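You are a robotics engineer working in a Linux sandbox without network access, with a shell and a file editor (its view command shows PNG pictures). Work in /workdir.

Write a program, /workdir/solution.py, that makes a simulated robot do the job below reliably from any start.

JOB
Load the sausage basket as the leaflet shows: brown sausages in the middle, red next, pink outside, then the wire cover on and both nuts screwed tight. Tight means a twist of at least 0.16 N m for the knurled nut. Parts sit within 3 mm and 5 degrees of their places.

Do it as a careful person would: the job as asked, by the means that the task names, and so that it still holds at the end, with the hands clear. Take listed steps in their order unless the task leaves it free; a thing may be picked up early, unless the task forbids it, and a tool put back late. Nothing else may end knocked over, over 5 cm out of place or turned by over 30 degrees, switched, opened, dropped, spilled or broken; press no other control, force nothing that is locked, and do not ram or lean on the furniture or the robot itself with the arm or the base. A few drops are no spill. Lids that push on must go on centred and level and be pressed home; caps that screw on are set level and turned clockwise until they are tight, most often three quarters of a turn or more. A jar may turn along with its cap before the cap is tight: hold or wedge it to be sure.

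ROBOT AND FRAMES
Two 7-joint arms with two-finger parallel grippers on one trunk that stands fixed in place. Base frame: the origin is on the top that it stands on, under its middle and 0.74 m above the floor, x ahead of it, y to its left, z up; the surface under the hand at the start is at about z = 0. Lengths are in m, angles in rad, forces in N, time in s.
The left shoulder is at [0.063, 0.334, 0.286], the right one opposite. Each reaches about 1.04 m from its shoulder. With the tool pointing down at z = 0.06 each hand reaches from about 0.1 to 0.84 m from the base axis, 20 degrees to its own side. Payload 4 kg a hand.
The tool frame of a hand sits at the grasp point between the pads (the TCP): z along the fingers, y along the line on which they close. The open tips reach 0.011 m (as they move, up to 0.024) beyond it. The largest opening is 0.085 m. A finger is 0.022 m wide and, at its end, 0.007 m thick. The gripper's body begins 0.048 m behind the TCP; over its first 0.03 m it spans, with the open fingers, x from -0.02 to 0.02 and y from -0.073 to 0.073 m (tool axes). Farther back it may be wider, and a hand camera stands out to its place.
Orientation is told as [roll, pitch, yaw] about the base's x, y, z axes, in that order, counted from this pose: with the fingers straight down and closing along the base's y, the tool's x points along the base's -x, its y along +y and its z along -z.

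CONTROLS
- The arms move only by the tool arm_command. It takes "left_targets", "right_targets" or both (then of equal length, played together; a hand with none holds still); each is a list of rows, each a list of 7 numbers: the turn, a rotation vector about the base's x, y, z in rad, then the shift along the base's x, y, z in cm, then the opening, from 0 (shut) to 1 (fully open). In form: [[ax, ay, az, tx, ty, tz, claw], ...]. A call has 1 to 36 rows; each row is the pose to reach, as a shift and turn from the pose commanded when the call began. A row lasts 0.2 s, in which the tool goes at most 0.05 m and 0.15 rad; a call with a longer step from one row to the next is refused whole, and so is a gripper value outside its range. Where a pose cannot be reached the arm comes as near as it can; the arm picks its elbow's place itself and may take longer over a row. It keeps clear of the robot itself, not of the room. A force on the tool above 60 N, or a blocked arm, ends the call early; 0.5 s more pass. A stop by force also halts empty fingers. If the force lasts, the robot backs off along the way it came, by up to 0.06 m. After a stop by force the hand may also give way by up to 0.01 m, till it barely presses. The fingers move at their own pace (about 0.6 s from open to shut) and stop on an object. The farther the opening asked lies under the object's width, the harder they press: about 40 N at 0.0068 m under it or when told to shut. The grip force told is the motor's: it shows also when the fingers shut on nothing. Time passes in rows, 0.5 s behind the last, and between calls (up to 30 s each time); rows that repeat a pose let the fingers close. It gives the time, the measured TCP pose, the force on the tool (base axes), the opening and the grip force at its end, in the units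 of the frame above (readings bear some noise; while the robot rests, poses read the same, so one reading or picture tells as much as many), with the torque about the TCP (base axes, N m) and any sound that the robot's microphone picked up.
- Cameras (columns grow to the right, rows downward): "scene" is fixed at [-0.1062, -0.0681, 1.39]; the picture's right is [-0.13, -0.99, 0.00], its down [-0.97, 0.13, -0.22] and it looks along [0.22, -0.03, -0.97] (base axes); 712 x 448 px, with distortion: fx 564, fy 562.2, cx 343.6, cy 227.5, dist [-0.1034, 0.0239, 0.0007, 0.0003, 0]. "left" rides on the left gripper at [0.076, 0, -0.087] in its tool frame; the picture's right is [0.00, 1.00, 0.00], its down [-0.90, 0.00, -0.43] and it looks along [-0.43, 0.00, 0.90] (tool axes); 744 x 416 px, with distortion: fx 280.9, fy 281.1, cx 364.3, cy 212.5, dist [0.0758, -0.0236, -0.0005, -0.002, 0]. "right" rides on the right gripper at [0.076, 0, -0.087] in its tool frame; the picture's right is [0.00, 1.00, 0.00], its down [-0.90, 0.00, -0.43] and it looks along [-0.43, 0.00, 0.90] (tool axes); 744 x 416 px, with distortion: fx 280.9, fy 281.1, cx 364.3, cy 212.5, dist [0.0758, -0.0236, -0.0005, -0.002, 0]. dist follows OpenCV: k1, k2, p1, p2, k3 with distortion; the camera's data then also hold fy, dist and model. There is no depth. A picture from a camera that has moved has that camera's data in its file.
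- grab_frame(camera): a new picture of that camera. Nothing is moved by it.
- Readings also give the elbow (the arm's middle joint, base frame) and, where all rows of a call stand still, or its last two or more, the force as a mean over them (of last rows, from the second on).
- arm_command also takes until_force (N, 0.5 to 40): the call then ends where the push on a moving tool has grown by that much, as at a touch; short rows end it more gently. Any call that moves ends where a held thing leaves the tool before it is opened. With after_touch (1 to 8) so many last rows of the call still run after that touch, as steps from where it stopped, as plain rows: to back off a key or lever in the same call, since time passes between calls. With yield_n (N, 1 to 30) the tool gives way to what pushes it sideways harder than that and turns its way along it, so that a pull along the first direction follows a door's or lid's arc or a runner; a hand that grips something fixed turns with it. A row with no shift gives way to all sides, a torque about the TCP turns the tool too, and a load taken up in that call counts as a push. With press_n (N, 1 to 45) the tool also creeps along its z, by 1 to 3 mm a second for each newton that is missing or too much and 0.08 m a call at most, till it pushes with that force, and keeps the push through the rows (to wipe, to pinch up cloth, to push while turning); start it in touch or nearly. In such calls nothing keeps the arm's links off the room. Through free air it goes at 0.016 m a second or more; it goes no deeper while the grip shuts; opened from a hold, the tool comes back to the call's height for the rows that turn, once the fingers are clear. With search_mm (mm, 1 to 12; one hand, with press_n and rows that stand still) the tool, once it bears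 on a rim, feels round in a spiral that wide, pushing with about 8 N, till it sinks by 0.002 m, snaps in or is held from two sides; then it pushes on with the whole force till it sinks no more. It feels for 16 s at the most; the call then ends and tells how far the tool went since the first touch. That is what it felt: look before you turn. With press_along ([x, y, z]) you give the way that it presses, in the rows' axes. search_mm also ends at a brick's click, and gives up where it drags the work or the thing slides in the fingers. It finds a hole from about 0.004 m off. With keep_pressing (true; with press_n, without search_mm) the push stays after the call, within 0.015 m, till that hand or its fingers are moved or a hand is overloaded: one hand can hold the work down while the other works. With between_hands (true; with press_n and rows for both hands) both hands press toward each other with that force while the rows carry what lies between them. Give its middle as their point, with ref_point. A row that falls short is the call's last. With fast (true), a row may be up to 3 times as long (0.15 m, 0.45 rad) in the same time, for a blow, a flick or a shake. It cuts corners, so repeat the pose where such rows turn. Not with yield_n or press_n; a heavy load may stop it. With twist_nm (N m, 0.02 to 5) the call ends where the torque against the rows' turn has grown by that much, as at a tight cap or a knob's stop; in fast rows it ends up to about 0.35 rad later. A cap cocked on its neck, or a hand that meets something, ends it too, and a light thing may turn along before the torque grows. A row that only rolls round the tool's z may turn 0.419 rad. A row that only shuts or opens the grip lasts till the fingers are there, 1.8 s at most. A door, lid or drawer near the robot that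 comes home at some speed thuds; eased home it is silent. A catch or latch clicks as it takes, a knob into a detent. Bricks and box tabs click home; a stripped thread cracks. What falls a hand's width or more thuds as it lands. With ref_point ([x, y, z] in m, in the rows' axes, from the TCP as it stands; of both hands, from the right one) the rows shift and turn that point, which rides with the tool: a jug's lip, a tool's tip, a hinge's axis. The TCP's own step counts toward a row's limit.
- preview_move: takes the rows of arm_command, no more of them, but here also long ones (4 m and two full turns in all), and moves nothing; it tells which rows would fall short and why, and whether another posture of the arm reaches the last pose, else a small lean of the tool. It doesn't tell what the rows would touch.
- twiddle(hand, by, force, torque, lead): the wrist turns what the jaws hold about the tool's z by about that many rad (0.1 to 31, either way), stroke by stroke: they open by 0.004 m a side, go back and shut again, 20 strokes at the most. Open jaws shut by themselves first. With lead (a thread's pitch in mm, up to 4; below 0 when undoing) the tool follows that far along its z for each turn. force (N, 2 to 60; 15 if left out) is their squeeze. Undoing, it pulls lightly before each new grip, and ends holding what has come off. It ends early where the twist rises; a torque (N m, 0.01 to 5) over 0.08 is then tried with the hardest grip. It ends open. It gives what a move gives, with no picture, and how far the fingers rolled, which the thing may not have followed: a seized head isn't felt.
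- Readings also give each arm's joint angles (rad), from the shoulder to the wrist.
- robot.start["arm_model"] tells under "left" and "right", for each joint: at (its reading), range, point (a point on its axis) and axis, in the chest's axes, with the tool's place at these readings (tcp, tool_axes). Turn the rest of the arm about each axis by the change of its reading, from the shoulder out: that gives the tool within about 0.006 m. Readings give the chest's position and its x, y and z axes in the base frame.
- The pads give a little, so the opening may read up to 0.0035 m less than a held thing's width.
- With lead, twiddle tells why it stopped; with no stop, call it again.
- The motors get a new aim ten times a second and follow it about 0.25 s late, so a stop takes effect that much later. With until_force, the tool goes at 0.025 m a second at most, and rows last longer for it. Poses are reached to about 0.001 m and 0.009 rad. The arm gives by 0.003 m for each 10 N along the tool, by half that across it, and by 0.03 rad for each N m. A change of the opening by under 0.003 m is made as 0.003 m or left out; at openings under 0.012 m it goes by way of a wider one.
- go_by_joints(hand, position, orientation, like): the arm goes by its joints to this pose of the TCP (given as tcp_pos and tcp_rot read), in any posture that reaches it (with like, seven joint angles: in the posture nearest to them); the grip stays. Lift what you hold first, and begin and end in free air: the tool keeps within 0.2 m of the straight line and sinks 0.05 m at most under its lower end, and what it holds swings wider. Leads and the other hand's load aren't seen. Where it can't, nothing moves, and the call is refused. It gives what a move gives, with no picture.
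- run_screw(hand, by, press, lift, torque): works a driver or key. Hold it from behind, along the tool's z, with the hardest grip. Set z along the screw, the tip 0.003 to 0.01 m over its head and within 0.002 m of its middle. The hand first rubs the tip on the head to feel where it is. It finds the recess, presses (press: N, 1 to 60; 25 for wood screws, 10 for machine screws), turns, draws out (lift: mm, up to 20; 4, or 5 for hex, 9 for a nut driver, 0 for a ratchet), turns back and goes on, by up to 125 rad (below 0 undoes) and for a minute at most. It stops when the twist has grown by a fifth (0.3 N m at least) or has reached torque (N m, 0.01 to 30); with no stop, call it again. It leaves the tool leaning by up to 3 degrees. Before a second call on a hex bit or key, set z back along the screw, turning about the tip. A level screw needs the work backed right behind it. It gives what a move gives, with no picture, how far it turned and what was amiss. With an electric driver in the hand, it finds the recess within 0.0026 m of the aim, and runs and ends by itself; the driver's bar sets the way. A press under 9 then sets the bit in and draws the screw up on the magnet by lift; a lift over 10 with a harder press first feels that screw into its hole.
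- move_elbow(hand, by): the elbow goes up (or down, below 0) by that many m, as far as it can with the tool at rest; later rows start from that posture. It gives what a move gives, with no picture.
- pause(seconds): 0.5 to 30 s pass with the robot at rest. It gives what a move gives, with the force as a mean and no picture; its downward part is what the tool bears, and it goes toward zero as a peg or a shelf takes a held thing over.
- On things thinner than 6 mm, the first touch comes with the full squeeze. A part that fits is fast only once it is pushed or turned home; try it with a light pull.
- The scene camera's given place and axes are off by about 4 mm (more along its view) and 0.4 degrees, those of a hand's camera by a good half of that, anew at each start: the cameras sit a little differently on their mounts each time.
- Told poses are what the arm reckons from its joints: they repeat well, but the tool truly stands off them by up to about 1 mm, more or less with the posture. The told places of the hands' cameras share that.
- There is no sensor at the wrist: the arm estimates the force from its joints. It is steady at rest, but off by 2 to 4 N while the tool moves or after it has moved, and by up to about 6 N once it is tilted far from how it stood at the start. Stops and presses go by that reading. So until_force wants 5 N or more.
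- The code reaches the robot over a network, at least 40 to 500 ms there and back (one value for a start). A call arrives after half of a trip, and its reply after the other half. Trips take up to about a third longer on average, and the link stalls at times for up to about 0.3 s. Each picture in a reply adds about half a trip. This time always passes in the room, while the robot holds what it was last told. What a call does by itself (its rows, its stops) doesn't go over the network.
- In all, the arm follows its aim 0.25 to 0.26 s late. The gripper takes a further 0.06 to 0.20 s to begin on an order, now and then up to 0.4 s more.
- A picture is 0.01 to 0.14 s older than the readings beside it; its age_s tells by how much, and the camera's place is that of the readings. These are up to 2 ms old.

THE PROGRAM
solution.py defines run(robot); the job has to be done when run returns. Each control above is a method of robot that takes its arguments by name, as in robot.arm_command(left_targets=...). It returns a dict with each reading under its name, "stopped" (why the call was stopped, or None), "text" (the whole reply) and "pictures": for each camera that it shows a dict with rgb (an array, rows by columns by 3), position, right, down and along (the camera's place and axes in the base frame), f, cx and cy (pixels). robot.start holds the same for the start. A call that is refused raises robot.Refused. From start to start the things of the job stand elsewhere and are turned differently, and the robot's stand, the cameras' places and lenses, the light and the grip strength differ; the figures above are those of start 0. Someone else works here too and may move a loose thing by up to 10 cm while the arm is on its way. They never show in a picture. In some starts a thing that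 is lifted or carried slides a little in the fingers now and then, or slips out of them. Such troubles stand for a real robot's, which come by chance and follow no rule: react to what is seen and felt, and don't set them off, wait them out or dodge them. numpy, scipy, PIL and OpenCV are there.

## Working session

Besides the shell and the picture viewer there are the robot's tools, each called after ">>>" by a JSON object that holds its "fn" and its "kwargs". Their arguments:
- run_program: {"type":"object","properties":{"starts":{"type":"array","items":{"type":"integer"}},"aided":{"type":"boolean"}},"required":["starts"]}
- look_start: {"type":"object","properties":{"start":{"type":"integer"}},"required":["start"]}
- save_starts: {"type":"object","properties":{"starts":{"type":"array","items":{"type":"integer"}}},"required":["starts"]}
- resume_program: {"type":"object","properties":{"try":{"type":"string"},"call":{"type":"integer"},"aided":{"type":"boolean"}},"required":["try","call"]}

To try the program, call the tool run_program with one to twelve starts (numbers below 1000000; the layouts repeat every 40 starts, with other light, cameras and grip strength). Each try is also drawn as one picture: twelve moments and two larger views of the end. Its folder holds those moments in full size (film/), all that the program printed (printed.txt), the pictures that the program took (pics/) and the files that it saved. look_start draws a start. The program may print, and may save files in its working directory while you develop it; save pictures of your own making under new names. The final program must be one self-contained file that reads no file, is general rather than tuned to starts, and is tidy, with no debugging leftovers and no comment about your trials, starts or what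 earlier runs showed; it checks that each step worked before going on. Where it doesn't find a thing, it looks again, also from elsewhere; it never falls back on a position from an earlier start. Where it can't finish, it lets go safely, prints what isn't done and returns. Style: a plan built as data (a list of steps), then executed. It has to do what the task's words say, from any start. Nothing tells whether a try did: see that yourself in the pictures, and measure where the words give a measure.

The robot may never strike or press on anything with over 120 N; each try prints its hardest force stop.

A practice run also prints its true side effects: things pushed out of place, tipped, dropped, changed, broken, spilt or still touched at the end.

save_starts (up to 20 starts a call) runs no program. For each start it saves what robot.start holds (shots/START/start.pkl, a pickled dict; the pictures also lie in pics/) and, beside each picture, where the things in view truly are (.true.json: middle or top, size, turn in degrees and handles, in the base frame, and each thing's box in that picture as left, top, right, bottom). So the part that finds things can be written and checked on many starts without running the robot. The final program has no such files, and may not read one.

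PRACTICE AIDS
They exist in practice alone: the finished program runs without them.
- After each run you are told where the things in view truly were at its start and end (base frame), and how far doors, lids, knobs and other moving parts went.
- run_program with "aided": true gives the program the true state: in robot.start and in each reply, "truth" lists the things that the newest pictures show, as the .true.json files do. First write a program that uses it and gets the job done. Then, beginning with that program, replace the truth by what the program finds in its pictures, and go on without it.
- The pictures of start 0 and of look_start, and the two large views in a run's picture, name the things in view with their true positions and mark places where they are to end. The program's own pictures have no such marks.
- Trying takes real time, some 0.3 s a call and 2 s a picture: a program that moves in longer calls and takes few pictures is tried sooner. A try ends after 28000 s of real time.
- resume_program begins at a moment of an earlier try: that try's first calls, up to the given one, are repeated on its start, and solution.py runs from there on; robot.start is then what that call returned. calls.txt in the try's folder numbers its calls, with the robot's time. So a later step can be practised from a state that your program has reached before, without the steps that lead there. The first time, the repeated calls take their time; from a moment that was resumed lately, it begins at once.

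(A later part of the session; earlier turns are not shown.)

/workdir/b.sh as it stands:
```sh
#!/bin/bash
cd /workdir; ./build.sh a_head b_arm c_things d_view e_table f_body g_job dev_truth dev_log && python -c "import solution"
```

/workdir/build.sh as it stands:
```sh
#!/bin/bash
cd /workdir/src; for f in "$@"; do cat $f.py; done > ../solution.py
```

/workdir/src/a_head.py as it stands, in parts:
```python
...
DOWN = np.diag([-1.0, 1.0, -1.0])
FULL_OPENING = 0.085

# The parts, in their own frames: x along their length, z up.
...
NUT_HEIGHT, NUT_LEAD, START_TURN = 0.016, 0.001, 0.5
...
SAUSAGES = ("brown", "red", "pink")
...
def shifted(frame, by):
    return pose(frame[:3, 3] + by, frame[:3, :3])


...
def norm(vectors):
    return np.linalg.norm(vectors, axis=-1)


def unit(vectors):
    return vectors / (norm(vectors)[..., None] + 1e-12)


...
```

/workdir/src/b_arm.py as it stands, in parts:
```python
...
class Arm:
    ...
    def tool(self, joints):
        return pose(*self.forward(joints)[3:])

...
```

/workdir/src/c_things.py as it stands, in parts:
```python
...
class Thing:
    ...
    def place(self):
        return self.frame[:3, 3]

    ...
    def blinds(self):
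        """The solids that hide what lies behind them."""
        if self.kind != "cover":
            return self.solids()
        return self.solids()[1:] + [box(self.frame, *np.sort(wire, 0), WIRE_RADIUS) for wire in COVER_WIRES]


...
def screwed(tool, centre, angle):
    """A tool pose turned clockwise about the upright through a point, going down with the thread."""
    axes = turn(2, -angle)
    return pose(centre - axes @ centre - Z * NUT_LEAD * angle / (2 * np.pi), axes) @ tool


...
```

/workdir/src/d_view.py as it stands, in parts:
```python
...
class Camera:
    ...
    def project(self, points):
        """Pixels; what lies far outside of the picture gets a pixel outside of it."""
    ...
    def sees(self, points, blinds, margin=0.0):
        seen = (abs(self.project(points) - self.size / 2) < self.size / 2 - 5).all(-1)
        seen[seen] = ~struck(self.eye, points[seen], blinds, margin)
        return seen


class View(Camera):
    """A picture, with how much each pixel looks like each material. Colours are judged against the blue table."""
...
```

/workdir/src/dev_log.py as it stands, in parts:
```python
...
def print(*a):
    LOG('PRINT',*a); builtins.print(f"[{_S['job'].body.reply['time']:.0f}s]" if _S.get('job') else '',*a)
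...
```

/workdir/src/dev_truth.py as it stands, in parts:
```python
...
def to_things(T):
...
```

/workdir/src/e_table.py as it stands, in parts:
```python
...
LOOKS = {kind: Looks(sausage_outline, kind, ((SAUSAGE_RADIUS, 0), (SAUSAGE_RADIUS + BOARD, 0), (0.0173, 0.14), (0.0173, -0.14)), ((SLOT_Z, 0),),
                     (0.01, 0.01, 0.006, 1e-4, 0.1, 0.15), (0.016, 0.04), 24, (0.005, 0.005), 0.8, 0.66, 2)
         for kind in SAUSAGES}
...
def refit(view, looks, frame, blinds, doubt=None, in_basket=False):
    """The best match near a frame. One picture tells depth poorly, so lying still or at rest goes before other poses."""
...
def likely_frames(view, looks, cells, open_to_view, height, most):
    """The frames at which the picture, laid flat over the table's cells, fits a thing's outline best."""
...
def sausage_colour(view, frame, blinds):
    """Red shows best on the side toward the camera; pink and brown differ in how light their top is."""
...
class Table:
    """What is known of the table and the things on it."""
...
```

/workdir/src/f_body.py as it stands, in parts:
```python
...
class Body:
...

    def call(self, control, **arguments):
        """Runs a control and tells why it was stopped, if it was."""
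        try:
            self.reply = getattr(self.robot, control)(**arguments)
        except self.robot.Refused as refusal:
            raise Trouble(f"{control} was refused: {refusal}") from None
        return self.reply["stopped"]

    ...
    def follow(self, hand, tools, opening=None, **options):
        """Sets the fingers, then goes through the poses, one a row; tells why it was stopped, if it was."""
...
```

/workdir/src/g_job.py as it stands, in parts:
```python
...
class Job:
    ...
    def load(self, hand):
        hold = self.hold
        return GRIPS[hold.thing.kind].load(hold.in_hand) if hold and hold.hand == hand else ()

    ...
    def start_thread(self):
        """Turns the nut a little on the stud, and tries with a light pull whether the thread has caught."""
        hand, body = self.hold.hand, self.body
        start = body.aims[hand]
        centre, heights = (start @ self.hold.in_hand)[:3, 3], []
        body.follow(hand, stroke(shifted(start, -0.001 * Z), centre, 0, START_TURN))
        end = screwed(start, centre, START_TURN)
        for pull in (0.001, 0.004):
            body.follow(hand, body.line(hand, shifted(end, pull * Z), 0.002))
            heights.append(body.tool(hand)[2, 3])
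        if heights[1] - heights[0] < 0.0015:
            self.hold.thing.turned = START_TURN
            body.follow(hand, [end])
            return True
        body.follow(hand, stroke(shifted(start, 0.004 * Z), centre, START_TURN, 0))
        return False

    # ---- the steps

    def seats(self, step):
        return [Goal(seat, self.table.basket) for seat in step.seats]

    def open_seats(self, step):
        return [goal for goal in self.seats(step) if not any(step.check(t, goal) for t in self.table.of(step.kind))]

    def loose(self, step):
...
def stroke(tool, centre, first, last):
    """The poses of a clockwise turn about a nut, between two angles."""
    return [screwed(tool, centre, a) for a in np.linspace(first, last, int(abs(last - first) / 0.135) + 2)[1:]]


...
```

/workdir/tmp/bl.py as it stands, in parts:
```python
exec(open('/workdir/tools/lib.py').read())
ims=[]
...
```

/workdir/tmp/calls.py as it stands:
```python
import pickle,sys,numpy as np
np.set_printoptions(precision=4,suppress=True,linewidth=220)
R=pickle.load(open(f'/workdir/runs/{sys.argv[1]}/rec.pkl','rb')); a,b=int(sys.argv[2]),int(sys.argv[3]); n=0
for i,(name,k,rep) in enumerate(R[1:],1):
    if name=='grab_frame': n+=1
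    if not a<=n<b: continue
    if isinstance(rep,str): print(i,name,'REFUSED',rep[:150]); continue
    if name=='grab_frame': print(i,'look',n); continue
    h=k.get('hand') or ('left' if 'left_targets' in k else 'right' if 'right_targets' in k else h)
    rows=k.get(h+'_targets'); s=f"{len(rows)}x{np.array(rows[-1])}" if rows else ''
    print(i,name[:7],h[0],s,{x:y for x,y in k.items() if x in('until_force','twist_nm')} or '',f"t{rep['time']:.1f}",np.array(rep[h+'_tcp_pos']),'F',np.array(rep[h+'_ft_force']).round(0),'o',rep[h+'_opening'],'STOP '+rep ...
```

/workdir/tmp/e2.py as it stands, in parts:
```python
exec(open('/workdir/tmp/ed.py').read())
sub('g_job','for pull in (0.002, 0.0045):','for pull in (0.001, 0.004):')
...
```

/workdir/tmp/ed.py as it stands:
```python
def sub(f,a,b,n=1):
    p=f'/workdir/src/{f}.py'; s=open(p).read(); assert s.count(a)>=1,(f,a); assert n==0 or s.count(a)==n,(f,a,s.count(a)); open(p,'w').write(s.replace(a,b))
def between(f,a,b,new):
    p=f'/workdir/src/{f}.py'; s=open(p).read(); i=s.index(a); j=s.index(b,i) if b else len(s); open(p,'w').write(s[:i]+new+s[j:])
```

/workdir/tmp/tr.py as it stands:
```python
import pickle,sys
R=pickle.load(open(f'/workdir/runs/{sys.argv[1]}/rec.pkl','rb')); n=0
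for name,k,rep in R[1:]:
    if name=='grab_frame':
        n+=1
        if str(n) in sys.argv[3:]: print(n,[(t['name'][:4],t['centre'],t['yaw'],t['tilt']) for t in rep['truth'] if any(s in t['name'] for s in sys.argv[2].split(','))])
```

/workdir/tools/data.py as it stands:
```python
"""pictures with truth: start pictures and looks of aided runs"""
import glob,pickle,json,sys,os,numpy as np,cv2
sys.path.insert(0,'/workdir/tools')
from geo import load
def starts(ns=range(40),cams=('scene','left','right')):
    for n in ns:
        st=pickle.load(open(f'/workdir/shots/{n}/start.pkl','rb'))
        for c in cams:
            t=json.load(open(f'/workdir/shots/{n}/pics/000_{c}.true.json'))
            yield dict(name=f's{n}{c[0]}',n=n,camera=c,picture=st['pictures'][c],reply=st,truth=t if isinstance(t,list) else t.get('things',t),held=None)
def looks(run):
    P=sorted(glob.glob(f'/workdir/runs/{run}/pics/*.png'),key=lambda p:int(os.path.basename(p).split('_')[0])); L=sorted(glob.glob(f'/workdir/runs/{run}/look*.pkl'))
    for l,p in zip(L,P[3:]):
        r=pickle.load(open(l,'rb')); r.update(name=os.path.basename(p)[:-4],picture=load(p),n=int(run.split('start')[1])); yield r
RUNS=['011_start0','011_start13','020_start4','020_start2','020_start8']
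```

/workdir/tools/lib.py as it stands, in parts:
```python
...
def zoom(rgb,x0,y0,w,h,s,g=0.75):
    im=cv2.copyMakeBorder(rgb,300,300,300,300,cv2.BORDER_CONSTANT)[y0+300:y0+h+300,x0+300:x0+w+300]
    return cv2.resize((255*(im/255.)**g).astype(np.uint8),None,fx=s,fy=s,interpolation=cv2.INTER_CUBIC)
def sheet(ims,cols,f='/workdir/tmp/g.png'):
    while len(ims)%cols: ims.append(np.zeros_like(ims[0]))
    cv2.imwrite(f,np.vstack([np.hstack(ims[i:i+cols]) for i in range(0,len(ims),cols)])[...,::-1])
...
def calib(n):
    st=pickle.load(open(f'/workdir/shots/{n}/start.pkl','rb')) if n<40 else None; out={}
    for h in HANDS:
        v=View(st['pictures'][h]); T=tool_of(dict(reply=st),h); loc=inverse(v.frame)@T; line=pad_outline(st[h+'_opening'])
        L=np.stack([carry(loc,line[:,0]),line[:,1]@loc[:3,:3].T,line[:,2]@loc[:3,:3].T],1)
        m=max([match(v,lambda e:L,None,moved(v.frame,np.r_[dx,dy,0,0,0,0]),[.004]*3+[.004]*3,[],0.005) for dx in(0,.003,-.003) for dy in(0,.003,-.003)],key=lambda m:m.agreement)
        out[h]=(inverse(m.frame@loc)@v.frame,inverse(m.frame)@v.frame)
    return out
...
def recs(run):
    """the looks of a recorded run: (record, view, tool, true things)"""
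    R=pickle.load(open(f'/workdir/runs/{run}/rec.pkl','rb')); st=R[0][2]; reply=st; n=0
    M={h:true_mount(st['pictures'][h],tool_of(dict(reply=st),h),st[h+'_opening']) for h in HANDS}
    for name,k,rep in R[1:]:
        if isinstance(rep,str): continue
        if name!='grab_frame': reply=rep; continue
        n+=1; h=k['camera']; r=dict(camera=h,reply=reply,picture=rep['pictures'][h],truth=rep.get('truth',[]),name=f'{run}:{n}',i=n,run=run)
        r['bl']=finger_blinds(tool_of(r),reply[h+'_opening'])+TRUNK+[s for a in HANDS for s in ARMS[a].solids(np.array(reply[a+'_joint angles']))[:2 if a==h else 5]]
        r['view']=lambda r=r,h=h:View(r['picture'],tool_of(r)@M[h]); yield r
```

View /workdir/runs/027_start23/film.png

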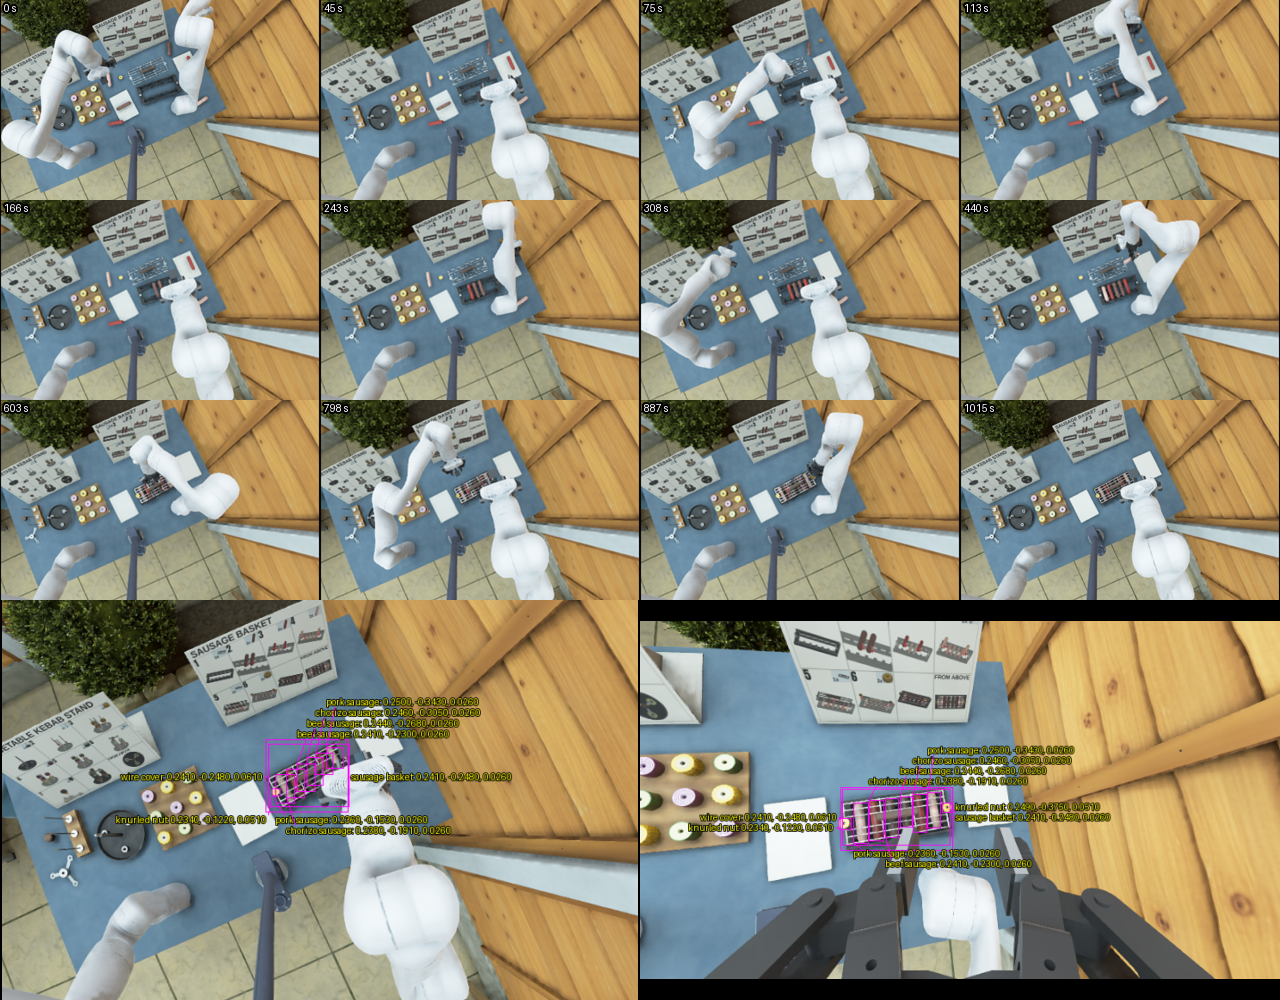

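```bash
cd /workdir; ls runs/027_start23 runs/027_start23/film; tail -3 runs/027_start23/calls.txt | cut -c1-200; sed -n '/relay/,$p' runs/027_start23/log.txt | grep -v "held a\|stop arm" | cut -c1-170
```

```text
runs/027_start23:
calls.txt
film
film.png
log.txt
pics
printed.txt
rec.pkl
solution.py

runs/027_start23/film:
00_0s.png
01_45s.png
02_75s.png
03_113s.png
04_166s.png
05_243s.png
06_308s.png
07_440s.png
08_603s.png
09_798s.png
10_887s.png
11_1015s.png
427 1010.1 s grab_frame
428 1013.6 s go_by_joints
429 1014.5 s go_by_joints
PRINT relay pink
  look29 r t355 z0.13 miss[] ba(-2.4,-1.1,0.2,0.3°) pi(-0.1,-0.2,-0.4,-0.4°)
  look30 r t357 z0.06 miss[] pi(-0.2,-0.3,-0.4,-0.5°)
  lower short 0.2
take right pink open 0.0221 F 9.6 cost 4.9 pitch -0.3
PRINT set_down pink
PRINT no clear way for the arm
PRINT set_down pink
  look31 r t381 z0.13 miss[] co(0.3,0.3,0.3,-0.0°) nu(0.2,0.2,0.0) ba(-1.9,0.6,0.1,0.3°) pi*(0.4,0.0,0.4,0.3°)
  lower short 2.5
withdraw []
  look32 r t391 z0.13 miss[] co(0.2,0.2,0.4,-0.1°) nu(-0.2,0.3,0.1) ba(-2.2,0.5,0.3,0.4°) pi(0.5,-0.2,0.0,0.0°)
  look33 r t399 z0.23 miss[] co(0.3,0.4,0.5,-0.2°) ba(-0.2,-0.5,-0.2,0.2°)
inspect br[-18.6  -0.4  25. ]P pi[94.5 -0.5 25.5]P br[18.6 -0.  26.2]P re[57.8 -0.2 26.6]P re[-56.7  -0.1  25.9]P
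  look34 r t415 z0.12 miss[] co(-0.1,0.1,0.3,-0.0°) nu(-0.3,-0.8,0.0) ba(-2.2,-1.4,0.1,0.1°) pi(0.2,-0.7,0.1,0.1°)
  look35 r t418 z0.06 miss[] co(-0.1,0.4,0.5,-0.0°) nu(-0.4,-0.4,0.0) pi(0.1,-0.7,0.2,-0.0°)
  lower short 0.1
take right pink open 0.0216 F 8.4 cost 0.4 pitch 0.43
  look36 r t444 z0.14 miss[] co(0.9,0.4,0.6,-0.1°) ba(-0.0,0.1,0.1,0.2°) pi*(-0.2,-0.3,0.6,0.1°)
  look37 r t446 z0.07 miss[] ba(0.2,-0.1,0.1,0.4°) pi*(-0.7,0.5,-0.1,0.2°)
  lower short 1.8
withdraw []
  look38 r t457 z0.21 miss[] co(0.3,0.2,0.7,-0.1°) ba(-0.6,0.4,-0.3,0.3°)
inspect br[-18.4  -0.7  25.1]P pi[94.7 -1.  25.5]P br[18.6 -0.7 26.3]P re[57.6 -0.9 26.6]P re[-57.8  -0.6  26. ]P pi[-94.4  -1.6  26.5]
  look39 r t459 z0.21 miss[] co(0.1,0.1,0.9,-0.1°) ba(-0.9,0.1,-0.4,0.3°)
inspect br[-18.4  -0.7  25.2]P pi[94.9 -1.  25.6]P br[18.7 -0.8 26.3]P re[57.7 -1.  26.6]P re[-57.7  -1.   26.6]P pi[-94.4  -1.6  26.5]P
  look40 l t476 z0.14 miss[] co(-0.2,-1.4,0.7,-0.0°) ba(-1.7,-1.4,0.1,0.3°)
  look41 l t478 z0.07 miss[] co(-0.2,-0.9,0.6,-0.0°) ba(-2.1,-1.4,0.2,0.3°)
  lower short -0.1
take left cover open 0.0181 F 38.8 cost 0.1 pitch 0.43
  look42 l t488 z0.18 miss[] co*(-0.2,-0.1,0.8,-0.6°) ba(-0.4,-1.7,0.2,0.2°)
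  look43 l t490 z0.11 miss[] co*(-0.5,-0.8,0.9,-0.5°) ba(-0.2,-1.1,0.2,0.2°)
  lower short 2.2
withdraw []
  look44 l t505 z0.22 miss[] co(-0.8,0.2,0.3,0.3°) ba(-1.3,0.5,-0.0,0.2°)
inspect co[-0.4 -0.6 39.8]P
  look45 l t508 z0.13 miss[] nu(-0.2,-1.0,0.1) ba(-1.1,-1.6,-0.0,0.5°)
  look46 l t510 z0.06 miss[] nu(-0.2,-1.1,0.1)
  lower short 0.2
take left nut open 0.0244 F 38.9 cost 0.0 pitch 0.15
  look47 l t520 z0.18 miss[] nu*(-0.9,-1.3,0.4) ba(-0.9,-0.6,-0.1,0.4°)
  look48 l t522 z0.10 miss[] nu*(-0.5,-0.4,0.1) ba(-0.5,-0.9,-0.1,0.5°)
  lower short 2.6
  thread True
withdraw [(0.08, False)]
  look49 l t538 z0.22 miss[] ba(-2.0,-0.5,-0.3,0.3°)
inspect nu[127.5  -0.3  57.5]
  look50 r t556 z0.12 miss[] nu(-0.4,-0.2,0.0)
  look51 r t558 z0.06 miss[] nu(-0.4,-0.2,0.0)
  lower short -0.3
take right nut open 0.0248 F 38.7 cost 0.1 pitch 0.56
  look52 r t570 z0.17 miss[] nu*(0.5,0.1,-0.6) ba(0.1,0.4,-0.2,0.2°)
  look53 r t572 z0.10 miss[] nu*(-0.0,-0.3,-0.1) ba(0.2,0.3,-0.2,0.3°)
  lower short 2.3
  thread False
  LOSE basket [ 221.2 -264.7   -0.2]
  look54 r t583 z0.10 miss['basket'] nu*(0.6,0.6,1.6)
PRINT the basket is not where it was
   stop go_by_joints stopped (right hand): the held thing left the tool; the commanded pose
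PRINT stopped (right hand): the held thing left the tool; the commanded pose is now the measured one
  LOSE nut [ 254.9 -361.1  150.7]
PRINT the nut is not in the fingers
  look55 r t600 z0.32 miss[] ba(-0.2,-0.4,-0.4,-0.2°)
  look56 r t603 z0.25 miss[] ba(-0.1,-0.8,0.4,-0.3°)
inspect nu[127.5  -0.3  57.5] nu[-125.8   -1.1   57.2]
  look57 l t613 z0.18 miss[] nu(0.6,-1.2,0.6) ba(0.4,-2.2,0.0,-0.4°)
  look58 l t615 z0.10 miss[] nu(0.5,-0.9,0.6)
  lower short -0.4
withdraw [(6.39, True), (0.08, False)]
  look59 l t798 z0.21 miss[] ba(-2.1,-0.2,-0.1,-0.5°)
inspect nu[127.2  -0.5  51.4] nu[-126.7   -0.6   57.3]
  look60 r t812 z0.17 miss[] ba(-2.1,0.3,-0.2,-0.4°) nu(0.3,0.5,-0.1)
  look61 r t814 z0.11 miss[] ba(-0.9,1.4,0.0,-0.4°) nu(1.0,0.8,0.3)
  lower short 0.2
withdraw [(6.39, True), (6.4, True)]
  look62 r t1010 z0.23 miss[] ba(-0.1,-0.8,-0.2,-0.5°)
inspect nu[127.1  -0.5  51.4] nu[-126.9   -0.5   51.3]
PRINT looks 62 cpu 56
```

```bash
cd /workdir; python tmp/calls.py 027_start23 53 55 | cut -c1-190; python tmp/tr.py 027_start23 nut,basket 53 54 55; cat > tmp/pull.py <<'E'
import pickle,sys,glob,numpy as np
for f in sys.argv[1:]:
    R=pickle.load(open(f'/workdir/runs/{f}/rec.pkl','rb'))
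    for i,(n,k,r) in enumerate(R):
        if n!='arm_command' or i+2>=len(R): continue
        h='left' if 'left_targets' in k else 'right'; row=k[h+'_targets'][-1]
        if abs(row[2]+0.5)<0.02 and row[6]==0 and 'until_force' in (R[i-1][1] or {}):
            print(f,h[0],' '.join(f"{R[j][2][h+'_tcp_pos'][2]*1000:.1f}/{R[j][2][h+'_ft_force'][2]:.1f}" for j in range(i-1,i+4)),'pitch',np.round(np.linalg.norm(r[h+'_tcp_rot'][:2]),2))
E
python tmp/pull.py 027_start0 027_start4 027_start23
```

```text
267 look 53
268 arm_com r 2x[-0.0006  0.0001  0.0011  0.0193 -0.0052 -0.8073  0.    ]  t573.8 [ 0.2219 -0.3929  0.0964] F [1. 1. 1.] o 0.0248 
269 arm_com r 8x[ 0.   0.   0.   0.   0.  -2.2  0. ] {'until_force': 6} t576.2 [ 0.2225 -0.3926  0.0768] F [ 0. -1.  2.] o 0.0248 STOP ose now lies on the row's line, as far along as the too
270 arm_com r 4x[ 0.     -0.     -0.5    -0.2314 -0.6294 -0.108   0.    ]  t577.6 [ 0.2199 -0.3992  0.0766] F [0. 0. 4.] o 0.0248 
271 arm_com r 2x[0.  0.  0.  0.  0.  0.2 0. ]  t578.6 [ 0.2199 -0.3991  0.0767] F [ 1.  1. -3.] o 0.0248 
272 arm_com r 2x[0.  0.  0.  0.  0.  0.3 0. ]  t579.6 [ 0.2196 -0.3985  0.0783] F [ 1.  2. -8.] o 0.0248 
273 arm_com r 4x[-0.      0.      0.5     0.2314  0.6294  0.008   0.    ]  t581.1 [ 0.222  -0.3926  0.0784] F [  0.   2. -10.] o 0.0248 
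274 arm_com r 6x[0.    0.    0.    0.    0.    2.372 0.   ]  t582.9 [ 0.2229 -0.3919  0.1043] F [  2.   4. -10.] o 0.0252 
275 look 54
276 arm_com r 3x[-0.0036 -0.0024 -0.0013  0.079   0.0464  2.478   0.    ]  t585.2 [ 0.2223 -0.3915  0.1294] F [  0.   3. -11.] o 0.0252 
277 arm_com r 1x[ 0. -0. -0.  0.  0.  0.  0.]  t586.0 [ 0.2224 -0.3917  0.1292] F [  0.   3. -11.] o 0.0252 
278 go_by_j r   t588.5 [ 0.2642 -0.3604  0.1727] F [-0.  0.  2.] o 0.0 STOP ng left the tool; the commanded pose is now the measured one
279 arm_com r 1x[0.     0.     0.     0.     0.     0.     0.4706]  t589.8 [ 0.2641 -0.3608  0.1728] F [-0.  0.  1.] o 0.0399 
280 go_by_j r   t599.7 [ 0.299  -0.3555  0.3217] F [-0.  0.  1.] o 0.0399 
53 [('saus', [0.221, -0.265, 0.026], -96.0, 0), ('knur', [0.233, -0.139, 0.057], 39.0, 0), ('knur', [0.208, -0.391, 0.085], 51.0, 0)]
54 [('saus', [0.221, -0.269, 0.038], -95.0, 6), ('knur', [0.233, -0.14, 0.055], 39.0, 6), ('knur', [0.209, -0.391, 0.083], 49.0, 6)]
55 [('saus', [0.241, -0.249, 0.026], -86.0, 0), ('knur', [0.233, -0.123, 0.057], 49.0, 0), ('knur', [0.249, -0.376, 0.057], 60.0, 0)]
027_start0 l 77.5/0.8 77.4/3.5 77.9/-0.2 81.2/0.8 81.6/0.5 pitch 0.01
027_start0 l 79.6/1.5 79.8/3.6 80.4/-0.1 83.5/-0.3 83.3/1.1 pitch 0.0
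027_start0 l 76.9/2.5 76.8/3.9 76.8/-1.7 77.5/-8.9 76.8/-1.0 pitch 0.0
027_start0 l 76.7/0.8 76.2/4.9 76.2/0.6 76.2/-7.1 76.2/-1.2 pitch 0.31
027_start4 l 76.9/2.5 77.1/4.1 77.2/0.6 77.2/-5.3 77.2/0.3 pitch 0.3
027_start4 r 77.6/-0.2 77.7/1.3 77.7/-5.2 78.7/-12.3 77.6/-4.6 pitch 0.7
027_start23 l 76.6/5.9 76.5/6.4 76.5/4.1 76.5/-2.2 76.5/3.4 pitch 0.15
027_start23 r 76.8/1.8 76.6/3.6 76.7/-2.8 78.3/-7.7 78.4/-9.6 pitch 0.6
```

```bash
cd /workdir; cat > tmp/e3.py <<'E'
exec(open('/workdir/tmp/ed.py').read())
between('g_job','        start = body.aims[hand]\n        centre, heights','    # ---- the steps','''        start, force = body.aims[hand], body.upward_force(hand)
        centre = (start @ self.hold.in_hand)[:3, 3]
        end = screwed(start, centre, START_TURN)
        body.follow(hand, stroke(shifted(start, -0.001 * Z), centre, 0, START_TURN))
        body.follow(hand, body.line(hand, shifted(end, 0.004 * Z), 0.002))
        pulls = force - body.upward_force(hand), STIFFNESS * (body.aims[hand] - body.tool(hand))[2, 3]
        if np.mean(pulls) > 4.5:
            self.hold.thing.turned = START_TURN
            body.follow(hand, [end])
            return True
        body.follow(hand, stroke(shifted(start, 0.004 * Z), centre, START_TURN, 0))
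        return False

''')
sub('f_body','''    def call(self''','''    def upward_force(self, hand):
        return self.reply[hand + "_ft_force"][2]

    def call(self''')
sub('a_head','FULL_OPENING = 0.085','FULL_OPENING = 0.085\nSTIFFNESS = 3300    # of an arm along its tool, N / m')
E
python tmp/e3.py && ./b.sh; cat > tools/endstate.py <<'E'
"""offsets of the parts from their seats: from an aided run's last truth, or from pasted text on stdin"""
import sys,re,pickle,numpy as np
SEAT={'beef':(0.019,0.026),'chorizo':(0.057,0.026),'pork':(0.095,0.026),'wire':(0,0.061),'knurled':(0.127,0.0515)}
def report(name,T):
    B=[t for t in T if t[0]=='sausage'][0]; P=[t for t in T if t[0] in SEAT]; best=None
    for yaw in B[2]+np.linspace(-.5,.5,11):
        a=np.radians(yaw); R=np.array([[np.cos(a),np.sin(a)],[-np.sin(a),np.cos(a)]]); out=[]
        for k,c,y in P:
            p=R@(np.array(c[:2])-B[1][:2]); e=np.array([abs(p[0])-SEAT[k][0],p[1],c[2]-SEAT[k][1]])*1000
            out.append((k[:4]+'+-'[int(p[0]<0)],np.linalg.norm(e),0 if k=='knurled' else abs((y-B[2]+(0 if k=='wire' else 90)+90)%180-90),e))
        s=sum(o[1]**2 for o in out if o[0][0] in'kw')+1e-3*abs(yaw-B[2])
        if best is None or s<best[0]: best=(s,out)
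    out=best[1]; ok=len({o[0] for o in out})==9 and all(o[1]<3 and o[2]<5 for o in out)
    print(name,'OK ' if ok else 'BAD',len(out),f'max {max(o[1] for o in out):.1f} mm {max(o[2] for o in out):.0f} deg',*[f'{o[0]}{o[3].round(1)}' for o in out if o[1]>2])
if len(sys.argv)>1:
    for run in sys.argv[1:]:
        R=pickle.load(open(f'{run}/rec.pkl','rb')); T=[r['truth'] for n,k,r in R if n=='grab_frame'][-1]
        try: report(run,[(t['name'].split()[0],t['centre'],t['yaw']) for t in T])
        except Exception as e: print(run,'??',e)
else:
    for line in sys.stdin:
        if ':' not in line: continue
        name,rest=line.split(':',1); T=[]
        for part in rest.split(';'):
            w=part.split(); T.append(({k[0]:k for k in [*SEAT,'sausage']}[w[0][0]],[float(x)/1000 for x in w[1:4]],float(w[4]) if len(w)>4 else 0))
        report(name,T)
E
python tools/endstate.py runs/027*
```

```text
runs/027_start0 BAD 9 max 1.3 mm 90 deg
runs/027_start23 BAD 9 max 3.2 mm 90 deg beef+[1.1 1.8 0. ] pork+[0.4 3.2 0. ]
runs/027_start4 BAD 9 max 1.4 mm 90 deg
```

>>> {"fn": "run_program", "kwargs": {"starts": [2,8,29,37,13,36], "aided": true}}

```text
start 2: the program ran to its end; ended at 979 s after 396 calls; force stops 0; side effects: none; picture: runs/028_start2/film.png
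truly, at the start (base frame, m): sausage basket middle [0.225, -0.014, 0.026], turned -91.0 degrees; pork sausage middle [0.414, 0.245, 0.017], turned 86.0 degrees; chorizo sausage middle [0.198, 0.209, 0.018], turned 81.0 degrees; beef sausage middle [0.301, 0.244, 0.02], turned 0.0 degrees; beef sausage middle [0.305, -0.294, 0.02], turned 5.0 degrees; chorizo sausage middle [0.245, -0.294, 0.02], turned 0.0 degrees; pork sausage middle [0.022, -0.16, 0.012], turned 28.0 degrees; wire cover middle [0.365, -0.02, 0.022], turned -90.0 degrees; knurled nut middle [0.128, 0.155, 0.008], turned 21.0 degrees; knurled nut middle [0.254, -0.188, 0.008], turned -179.0 degrees; leaflet middle [0.541, -0.034, 0.133], turned -92.0 degrees; meat board middle [0.245, -0.294, 0.004], turned -90.0 degrees; meat board middle [0.301, 0.244, 0.004], turned -90.0 degrees; courgette slice middle [0.356, 0.378, 0.022], turned -130.0 degrees; corn wheel middle [0.28, 0.378, 0.023], turned 110.0 degrees
truly, at the end (base frame, m): sausage basket middle [0.225, -0.015, 0.026], turned -91.0 degrees; pork sausage middle [0.222, -0.11, 0.026], turned 90.0 degrees; chorizo sausage middle [0.226, 0.042, 0.026], turned 89.0 degrees; beef sausage middle [0.226, 0.003, 0.026], turned -91.0 degrees; beef sausage middle [0.225, -0.035, 0.026], turned -91.0 degrees; chorizo sausage middle [0.224, -0.073, 0.026], turned -91.0 degrees; pork sausage middle [0.227, 0.079, 0.026], turned 90.0 degrees; wire cover middle [0.224, -0.016, 0.061], turned -91.0 degrees; knurled nut middle [0.226, 0.112, 0.051], turned -28.0 degrees; knurled nut middle [0.223, -0.142, 0.051], turned 152.0 degrees
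[355s] stopped (left hand): the held thing left the tool; the commanded pose is now the measured one
[357s] the pink is not in the fingers
[978s] looks 65 cpu 56

start 8: the program ran to its end; ended at 979 s after 441 calls; force stops 0; side effects: none; picture: runs/028_start8/film.png
truly, at the start (base frame, m): sausage basket middle [0.198, -0.27, 0.026], turned -92.0 degrees; pork sausage middle [0.283, -0.05, 0.02], turned 177.0 degrees; chorizo sausage middle [0.167, 0.011, 0.02], turned 17.0 degrees; beef sausage middle [0.235, -0.032, 0.02], turned 0.0 degrees; beef sausage middle [0.292, -0.543, 0.02], turned 6.0 degrees; chorizo sausage middle [0.232, -0.544, 0.02], turned 1.0 degrees; pork sausage middle [0.165, -0.516, 0.02], turned -154.0 degrees; wire cover middle [0.395, -0.193, 0.022], turned -90.0 degrees; knurled nut middle [0.369, 0.024, 0.008], turned 2.0 degrees; knurled nut middle [0.394, -0.417, 0.008], turned 156.0 degrees; courgette slice middle [0.356, 0.128, 0.022], turned -130.0 degrees; meat board middle [0.235, -0.032, 0.004], turned -90.0 degrees; corn wheel middle [0.28, 0.128, 0.023], turned 110.0 degrees; leaflet middle [0.562, -0.296, 0.133], turned -89.0 degrees; corn wheel middle [0.356, 0.203, 0.023], turned -170.0 degrees; onion slice middle [0.204, 0.128, 0.02], turned -10.0 degrees
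truly, at the end (base frame, m): sausage basket middle [0.198, -0.27, 0.026], turned -92.0 degrees; pork sausage middle [0.201, -0.176, 0.026], turned -92.0 degrees; chorizo sausage middle [0.2, -0.212, 0.026], turned 88.0 degrees; beef sausage middle [0.2, -0.251, 0.026], turned 88.0 degrees; beef sausage middle [0.197, -0.289, 0.026], turned -92.0 degrees; chorizo sausage middle [0.196, -0.326, 0.026], turned -92.0 degrees; pork sausage middle [0.194, -0.364, 0.026], turned -92.0 degrees; wire cover middle [0.198, -0.271, 0.061], turned -92.0 degrees; knurled nut middle [0.202, -0.143, 0.051], turned -15.0 degrees; knurled nut middle [0.194, -0.397, 0.051], turned 117.0 degrees
[311s] relay pink
[337s] set_down pink
[979s] looks 61 cpu 54

start 29: the program ran to its end; ended at 648 s after 254 calls; force stops 0; side effects: none; picture: runs/028_start29/film.png
truly, at the start (base frame, m): sausage basket middle [0.241, -0.455, 0.026], turned -89.0 degrees; pork sausage middle [0.261, -0.185, 0.02], turned -166.0 degrees; chorizo sausage middle [0.092, -0.149, 0.012], turned 12.0 degrees; beef sausage middle [0.209, -0.2, 0.02], turned 3.0 degrees; beef sausage middle [0.378, -0.713, 0.02], turned -4.0 degrees; chorizo sausage middle [0.297, -0.733, 0.02], turned 14.0 degrees; pork sausage middle [0.116, -0.655, 0.012], turned 26.0 degrees; wire cover middle [0.415, -0.47, 0.022], turned -90.0 degrees; knurled nut middle [0.381, -0.278, 0.008], turned 166.0 degrees; knurled nut middle [0.572, -0.693, 0.008], turned -21.0 degrees; meat board middle [0.319, -0.704, 0.004], turned -99.0 degrees; corn wheel middle [0.406, 0.003, 0.023], turned -170.0 degrees; courgette slice middle [0.406, -0.072, 0.022], turned -130.0 degrees; leaflet middle [0.614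, 0.205, 0.133], turned -90.0 degrees; onion slice middle [0.406, 0.078, 0.02], turned 150.0 degrees; corn wheel middle [0.33, -0.072, 0.023], turned 110.0 degrees
truly, at the end (base frame, m): sausage basket middle [0.241, -0.455, 0.026], turned -89.0 degrees; pork sausage middle [0.261, -0.185, 0.02], turned -166.0 degrees; chorizo sausage middle [0.241, -0.398, 0.026], turned -90.0 degrees; beef sausage middle [0.241, -0.437, 0.026], turned -89.0 degrees; beef sausage middle [0.241, -0.473, 0.026], turned -89.0 degrees; chorizo sausage middle [0.241, -0.512, 0.026], turned -90.0 degrees; pork sausage middle [0.116, -0.655, 0.012], turned 26.0 degrees; wire cover middle [0.415, -0.47, 0.022], turned -90.0 degrees; knurled nut middle [0.381, -0.278, 0.008], turned 166.0 degrees; knurled nut middle [0.572, -0.693, 0.008], turned -21.0 degrees
[59s] not found: pink
[306s] not found: pink
[363s] not found: pink
[410s] not found: pink
[453s] not found: pink
[494s] not found: pink
[545s] not found: pink
[589s] not found: pink
[635s] not found: pink
[648s] Not done: pink sausages outside
[648s] Not done: wire cover on the studs
[648s] Not done: nuts started on the studs
[648s] Not done: nuts screwed tight
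[648s] looks 75 cpu 147

start 37: the program ran to its end; ended at 1034 s after 419 calls; force stops 0; side effects: none; picture: runs/028_start37/film.png
truly, at the start (base frame, m): sausage basket middle [0.23, -0.256, 0.026], turned -89.0 degrees; pork sausage middle [0.407, -0.084, 0.012], turned 129.0 degrees; chorizo sausage middle [0.188, 0.005, 0.02], turned -133.0 degrees; beef sausage middle [0.271, -0.015, 0.02], turned -9.0 degrees; beef sausage middle [0.272, -0.532, 0.02], turned 11.0 degrees; chorizo sausage middle [0.205, -0.523, 0.02], turned -175.0 degrees; pork sausage middle [0.153, -0.543, 0.02], turned 1.0 degrees; wire cover middle [0.384, -0.285, 0.022], turned -89.0 degrees; knurled nut middle [0.408, -0.117, 0.008], turned 105.0 degrees; knurled nut middle [0.435, -0.478, 0.008], turned 176.0 degrees; meat board middle [0.213, -0.537, 0.004], turned -84.0 degrees; leaflet middle [0.587, -0.155, 0.133], turned -89.0 degrees; meat board middle [0.271, -0.015, 0.004], turned -99.0 degrees; corn wheel middle [0.33, 0.128, 0.023], turned 110.0 degrees; courgette slice middle [0.406, 0.128, 0.022], turned -130.0 degrees; onion slice middle [0.254, 0.128, 0.02], turned -10.0 degrees
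truly, at the end (base frame, m): sausage basket middle [0.23, -0.257, 0.026], turned -89.0 degrees; pork sausage middle [0.228, -0.161, 0.026], turned 91.0 degrees; chorizo sausage middle [0.23, -0.199, 0.026], turned -89.0 degrees; beef sausage middle [0.23, -0.238, 0.026], turned 91.0 degrees; beef sausage middle [0.23, -0.275, 0.026], turned -89.0 degrees; chorizo sausage middle [0.232, -0.313, 0.026], turned 91.0 degrees; pork sausage middle [0.233, -0.351, 0.026], turned -89.0 degrees; wire cover middle [0.23, -0.256, 0.061], turned -89.0 degrees; knurled nut middle [0.227, -0.13, 0.051], turned 86.0 degrees; knurled nut middle [0.232, -0.384, 0.051], turned 127.0 degrees
[307s] relay pink
[330s] set_down pink
[1034s] looks 68 cpu 65

start 13: the program ran to its end; ended at 876 s after 374 calls; force stops 0; side effects: none; picture: runs/028_start13/film.png
truly, at the start (base frame, m): sausage basket middle [0.223, -0.462, 0.026], turned -82.0 degrees; pork sausage middle [0.412, -0.218, 0.012], turned -168.0 degrees; chorizo sausage middle [0.204, -0.169, 0.02], turned 38.0 degrees; beef sausage middle [0.28, -0.215, 0.02], turned 0.0 degrees; beef sausage middle [0.268, -0.735, 0.02], turned -5.0 degrees; chorizo sausage middle [0.208, -0.725, 0.02], turned -10.0 degrees; pork sausage middle [0.131, -0.683, 0.02], turned 145.0 degrees; wire cover middle [0.397, -0.535, 0.022], turned -90.0 degrees; knurled nut middle [0.457, -0.216, 0.008], turned 69.0 degrees; knurled nut middle [0.424, -0.737, 0.008], turned 34.0 degrees; meat board middle [0.208, -0.725, 0.004], turned -100.0 degrees; courgette slice middle [0.406, -0.072, 0.022], turned -130.0 degrees; corn wheel middle [0.406, 0.003, 0.023], turned -170.0 degrees; corn wheel middle [0.33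, -0.072, 0.023], turned 110.0 degrees; onion slice middle [0.33, 0.003, 0.02], turned 70.0 degrees; onion slice middle [0.406, 0.078, 0.02], turned 150.0 degrees
truly, at the end (base frame, m): sausage basket middle [0.223, -0.46, 0.026], turned -82.0 degrees; pork sausage middle [0.236, -0.554, 0.026], turned 98.0 degrees; chorizo sausage middle [0.214, -0.403, 0.026], turned 98.0 degrees; beef sausage middle [0.225, -0.479, 0.026], turned -82.0 degrees; beef sausage middle [0.221, -0.441, 0.026], turned -82.0 degrees; chorizo sausage middle [0.231, -0.517, 0.026], turned -82.0 degrees; pork sausage middle [0.209, -0.367, 0.026], turned 98.0 degrees; wire cover middle [0.222, -0.461, 0.061], turned -82.0 degrees; knurled nut middle [0.24, -0.586, 0.051], turned 30.0 degrees; knurled nut middle [0.205, -0.335, 0.051], turned -5.0 degrees
[876s] looks 54 cpu 47

start 36: the program ran to its end; ended at 1332 s after 659 calls; force stops 0; side effects: none; picture: runs/028_start36/film.png
truly, at the start (base frame, m): sausage basket middle [0.211, -0.327, 0.026], turned -88.0 degrees; pork sausage middle [0.309, -0.029, 0.02], turned -12.0 degrees; chorizo sausage middle [0.044, -0.207, 0.012], turned 125.0 degrees; beef sausage middle [0.244, -0.069, 0.02], turned 6.0 degrees; beef sausage middle [0.263, -0.595, 0.02], turned 2.0 degrees; chorizo sausage middle [0.203, -0.592, 0.02], turned -3.0 degrees; pork sausage middle [0.143, -0.589, 0.02], turned -8.0 degrees; wire cover middle [0.365, -0.32, 0.022], turned -90.0 degrees; knurled nut middle [0.405, -0.099, 0.008], turned -18.0 degrees; knurled nut middle [0.497, -0.524, 0.008], turned 169.0 degrees; leaflet middle [0.545, -0.258, 0.133], turned -91.0 degrees; courgette slice middle [0.356, 0.078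, 0.022], turned -130.0 degrees; corn wheel middle [0.28, 0.078, 0.023], turned 110.0 degrees; meat board middle [0.203, -0.592, 0.004], turned -93.0 degrees; corn wheel middle [0.356, 0.153, 0.023], turned -170.0 degrees; meat board middle [0.244, -0.069, 0.004], turned -84.0 degrees
truly, at the end (base frame, m): sausage basket middle [0.211, -0.327, 0.026], turned -89.0 degrees; pork sausage middle [0.209, -0.233, 0.026], turned 91.0 degrees; chorizo sausage middle [0.211, -0.271, 0.026], turned 91.0 degrees; beef sausage middle [0.21, -0.308, 0.026], turned 91.0 degrees; beef sausage middle [0.212, -0.346, 0.026], turned -89.0 degrees; chorizo sausage middle [0.213, -0.383, 0.026], turned -89.0 degrees; pork sausage middle [0.213, -0.423, 0.026], turned -89.0 degrees; wire cover middle [0.211, -0.328, 0.061], turned -89.0 degrees; knurled nut middle [0.209, -0.2, 0.051], turned -71.0 degrees; knurled nut middle [0.214, -0.454, 0.051], turned -160.0 degrees
[251s] stopped in row 5 (left hand): the held thing left the tool; the commanded pose is now the measured one
[252s] the pink is not in the fingers
[328s] relay pink
[355s] stopped in row 4 (right hand): the held thing left the tool; the commanded pose is now the measured one
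[356s] the pink is not in the fingers
[538s] stopped in row 5 (right hand): the held thing left the tool; the commanded pose is now the measured one
[539s] the nut is not in the fingers
[654s] set_down nut
[684s] the nut is not in the fingers
[708s] the nut is not in the fingers
[728s] the nut is not in the fingers
[826s] set_down nut
[833s] stopped (right hand): the held thing left the tool; the commanded pose is now the measured one
[834s] the nut is not in the fingers
[1332s] looks 103 cpu 78
```

```bash
cd /workdir; export OMP_NUM_THREADS=1; sed -i "s/(0 if k=='wire' else 90)+90/90/" tools/endstate.py; python tools/endstate.py runs/028*; python tmp/pull.py 028_start2 028_start8 028_start37 028_start13 028_start36 | cut -c1-90; cat > tmp/why.py <<'E'
"""why a true thing is not admitted in the looks of a run: why.py run kind first last"""
exec(open('/workdir/tools/lib.py').read())
run,kind,a,b=sys.argv[1],sys.argv[2],int(sys.argv[3]),int(sys.argv[4]); ims=[]
st=pickle.load(open(f'/workdir/runs/{run}/rec.pkl','rb'))[0][2]; T=Table(View(st['pictures']['scene']))
for r in recs(run):
    if not a<=r['i']<=b: continue
    things=to_things(r['truth'])[0]; v=r['view'](); L=LOOKS[kind]
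    for t in things:
        if t.kind!=kind or t.place[2]>0.023 and kind in SAUSAGES: continue
        bl=r['bl']+[s for u in things if u is not t for s in u.blinds()]; m=refit(v,L,t.frame,bl)
        op=v.sees(T.cells+0.015*Z,r['bl'])&(norm(T.cells-v.eye)<0.62)&(unit(v.eye-T.cells)[...,2]>0.45)
        c=likely_frames(v,L,T.cells,op,L.planes[0],30); k=[i for i,f in enumerate(c) if norm((f[:3,3]-t.place)[:2])<0.02]
        print(r['i'],t.place*1000,f'd{norm(t.place-v.eye):.2f} a{m.agreement:.2f} s{m.share:.2f} doubt{m.doubt*1000:.1f}',kind in SAUSAGES and sausage_colour(v,m.frame,bl),'rank',k,len(c))
        if m.share>0.7:
            p=v.project(t.place[None])[0].astype(int); w=int(np.clip(.07*281/norm(t.place-v.eye),10,200)); im=cv2.resize(zoom(r['picture']['rgb'],*(p-w),2*w,2*w,1,1),(200,200)); cv2.putText(im,str(r['i']),(2,14),0,0.5,(255,0,0),1)
            mat=(np.clip(np.atleast_3d(v.materials[L.material])[...,0],0,1)*255).astype(np.uint8); ims+=[im,cv2.resize(zoom(np.dstack([mat]*3),*(p-w),2*w,2*w,1,1),(200,200))]
sheet(ims[:24],6)
E
python tmp/why.py 028_start29 pink 1 8; grep -c . runs/028_start29/log.txt; grep "LOSE" runs/028_start29/log.txt | head
```

```text
runs/028_start13 OK  9 max 1.4 mm 0 deg
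runs/028_start2 OK  9 max 1.8 mm 1 deg
runs/028_start29 BAD 8 max 348.7 mm 77 deg pork-[174.4  27.1  -6. ] pork+[ 101.7 -130.2  -14. ] wire+[ 19.5 173.5 -39. ] knur-[ 46.3 144.6 -43.5] knur+[119.6 324.7 -43.5]
runs/028_start36 OK  9 max 1.5 mm 0 deg
runs/028_start37 OK  9 max 1.5 mm 0 deg
runs/028_start8 OK  9 max 1.4 mm 0 deg
028_start2 l 76.6/1.6 76.4/4.1 76.4/-7.0 76.4/0.6 76.4/1.3 pitch 0.15
028_start2 r 76.3/0.8 76.2/0.9 76.4/-8.2 76.3/0.0 75.8/0.4 pitch 0.15
028_start8 l 76.4/3.8 75.9/7.7 76.0/-3.4 75.9/2.2 75.9/0.7 pitch 0.15
028_start8 l 76.9/3.8 77.0/4.9 77.0/-3.1 77.0/1.5 74.8/0.5 pitch 0.6
028_start37 l 76.3/-0.1 76.3/2.1 76.8/-9.6 76.3/-2.5 76.6/-1.8 pitch 0.15
028_start37 l 77.9/0.4 78.2/3.8 78.2/-4.1 78.2/-0.1 76.1/-1.1 pitch 0.68
028_start13 r 76.3/2.4 76.1/3.8 76.9/-8.5 76.1/0.5 76.1/1.5 pitch 0.15
028_start13 r 76.2/1.6 76.2/5.9 77.5/-8.4 76.2/0.3 76.1/2.2 pitch 0.6
028_start36 l 77.2/-1.5 76.9/3.5 76.9/-8.7 76.9/-3.1 77.1/0.5 pitch 0.3
028_start36 r 80.5/0.8 80.3/2.6 84.5/-2.5 83.9/-1.6 104.9/-3.6 pitch 0.31
028_start36 r 80.4/0.4 80.3/4.4 84.5/-1.7 84.5/-0.4 105.0/-3.1 pitch 0.31
028_start36 r 75.6/1.6 74.5/0.9 79.5/-1.8 79.8/-1.2 105.0/-3.0 pitch 0.31
028_start36 r 80.3/1.5 80.3/3.0 84.5/-2.8 84.7/-1.6 105.1/-1.9 pitch 0.3
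028_start36 r 80.2/1.1 80.0/2.3 83.8/-1.7 83.8/-1.5 105.6/-2.3 pitch 0.31
028_start36 r 80.0/1.2 80.2/2.1 83.9/-2.5 84.3/-1.1 105.6/-2.8 pitch 0.3
028_start36 r 80.4/-0.5 80.3/-1.6 84.4/-2.8 84.4/-2.4 105.7/-1.9 pitch 0.3
028_start36 r 74.7/0.7 73.3/-1.1 78.7/-2.8 78.9/-1.0 105.1/-2.3 pitch 0.45
028_start36 r 79.0/1.0 78.6/0.7 83.2/-2.6 82.7/0.0 105.6/-2.6 pitch 0.46
028_start36 r 75.7/-0.3 74.5/-0.6 79.5/-2.0 79.5/-1.2 105.2/-3.2 pitch 0.45
028_start36 r 77.7/-0.7 76.7/-0.3 81.8/-1.5 82.3/-2.0 105.6/-3.2 pitch 0.45
028_start36 r 75.8/-0.3 74.1/1.1 79.0/-1.3 79.8/-0.9 104.9/-2.7 pitch 0.46
028_start36 r 79.0/0.3 79.2/2.0 82.6/-2.4 82.6/-1.5 105.3/-3.6 pitch 0.45
028_start36 r 75.2/0.9 73.8/-0.8 78.8/-3.0 78.7/-1.1 104.9/-2.3 pitch 0.45
028_start36 r 79.4/1.3 79.5/3.8 80.8/-10.8 79.4/-2.3 79.4/0.1 pitch 0.6
1 [ 261. -185.   20.] d0.40 a0.16 s1.00 doubt1.7 pink rank [] 30
1 [ 116. -655.   12.] d0.60 a0.92 s1.00 doubt3.2 pink rank [2] 30
2 [ 261. -185.   20.] d0.56 a0.00 s0.00 doubt1000.0 None rank [] 30
2 [ 116. -655.   12.] d0.44 a0.96 s1.00 doubt2.1 pink rank [0] 30
3 [ 261. -185.   20.] d0.53 a0.50 s0.39 doubt3.5 None rank [7] 30
3 [ 116. -655.   12.] d0.40 a0.00 s0.00 doubt1000.0 None rank [] 30
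4 [ 261. -185.   20.] d0.40 a0.29 s1.00 doubt1.7 pink rank [] 30
4 [ 116. -655.   12.] d0.61 a0.00 s0.00 doubt1000.0 None rank [] 30
5 [ 261. -185.   20.] d0.58 a0.00 s0.00 doubt1000.0 None rank [] 30
5 [ 116. -655.   12.] d0.40 a0.97 s1.00 doubt1.7 pink rank [0] 30
6 [ 261. -185.   20.] d0.65 a0.00 s0.00 doubt1000.0 None rank [] 30
6 [ 116. -655.   12.] d0.32 a0.97 s0.81 doubt1.5 pink rank [0] 30
7 [ 261. -185.   20.] d0.46 a0.45 s0.88 doubt2.6 pink rank [23] 30
7 [ 116. -655.   12.] d0.35 a0.00 s0.00 doubt1000.0 None rank [] 30
8 [ 261. -185.   20.] d0.58 a0.00 s0.00 doubt1000.0 None rank [] 30
8 [ 116. -655.   12.] d0.35 a0.95 s0.90 doubt1.8 pink rank [0] 30
125
  LOSE pink [ 261.6 -186.6   19.7]
  LOSE pink [ 114.6 -655.8   11.9]
```

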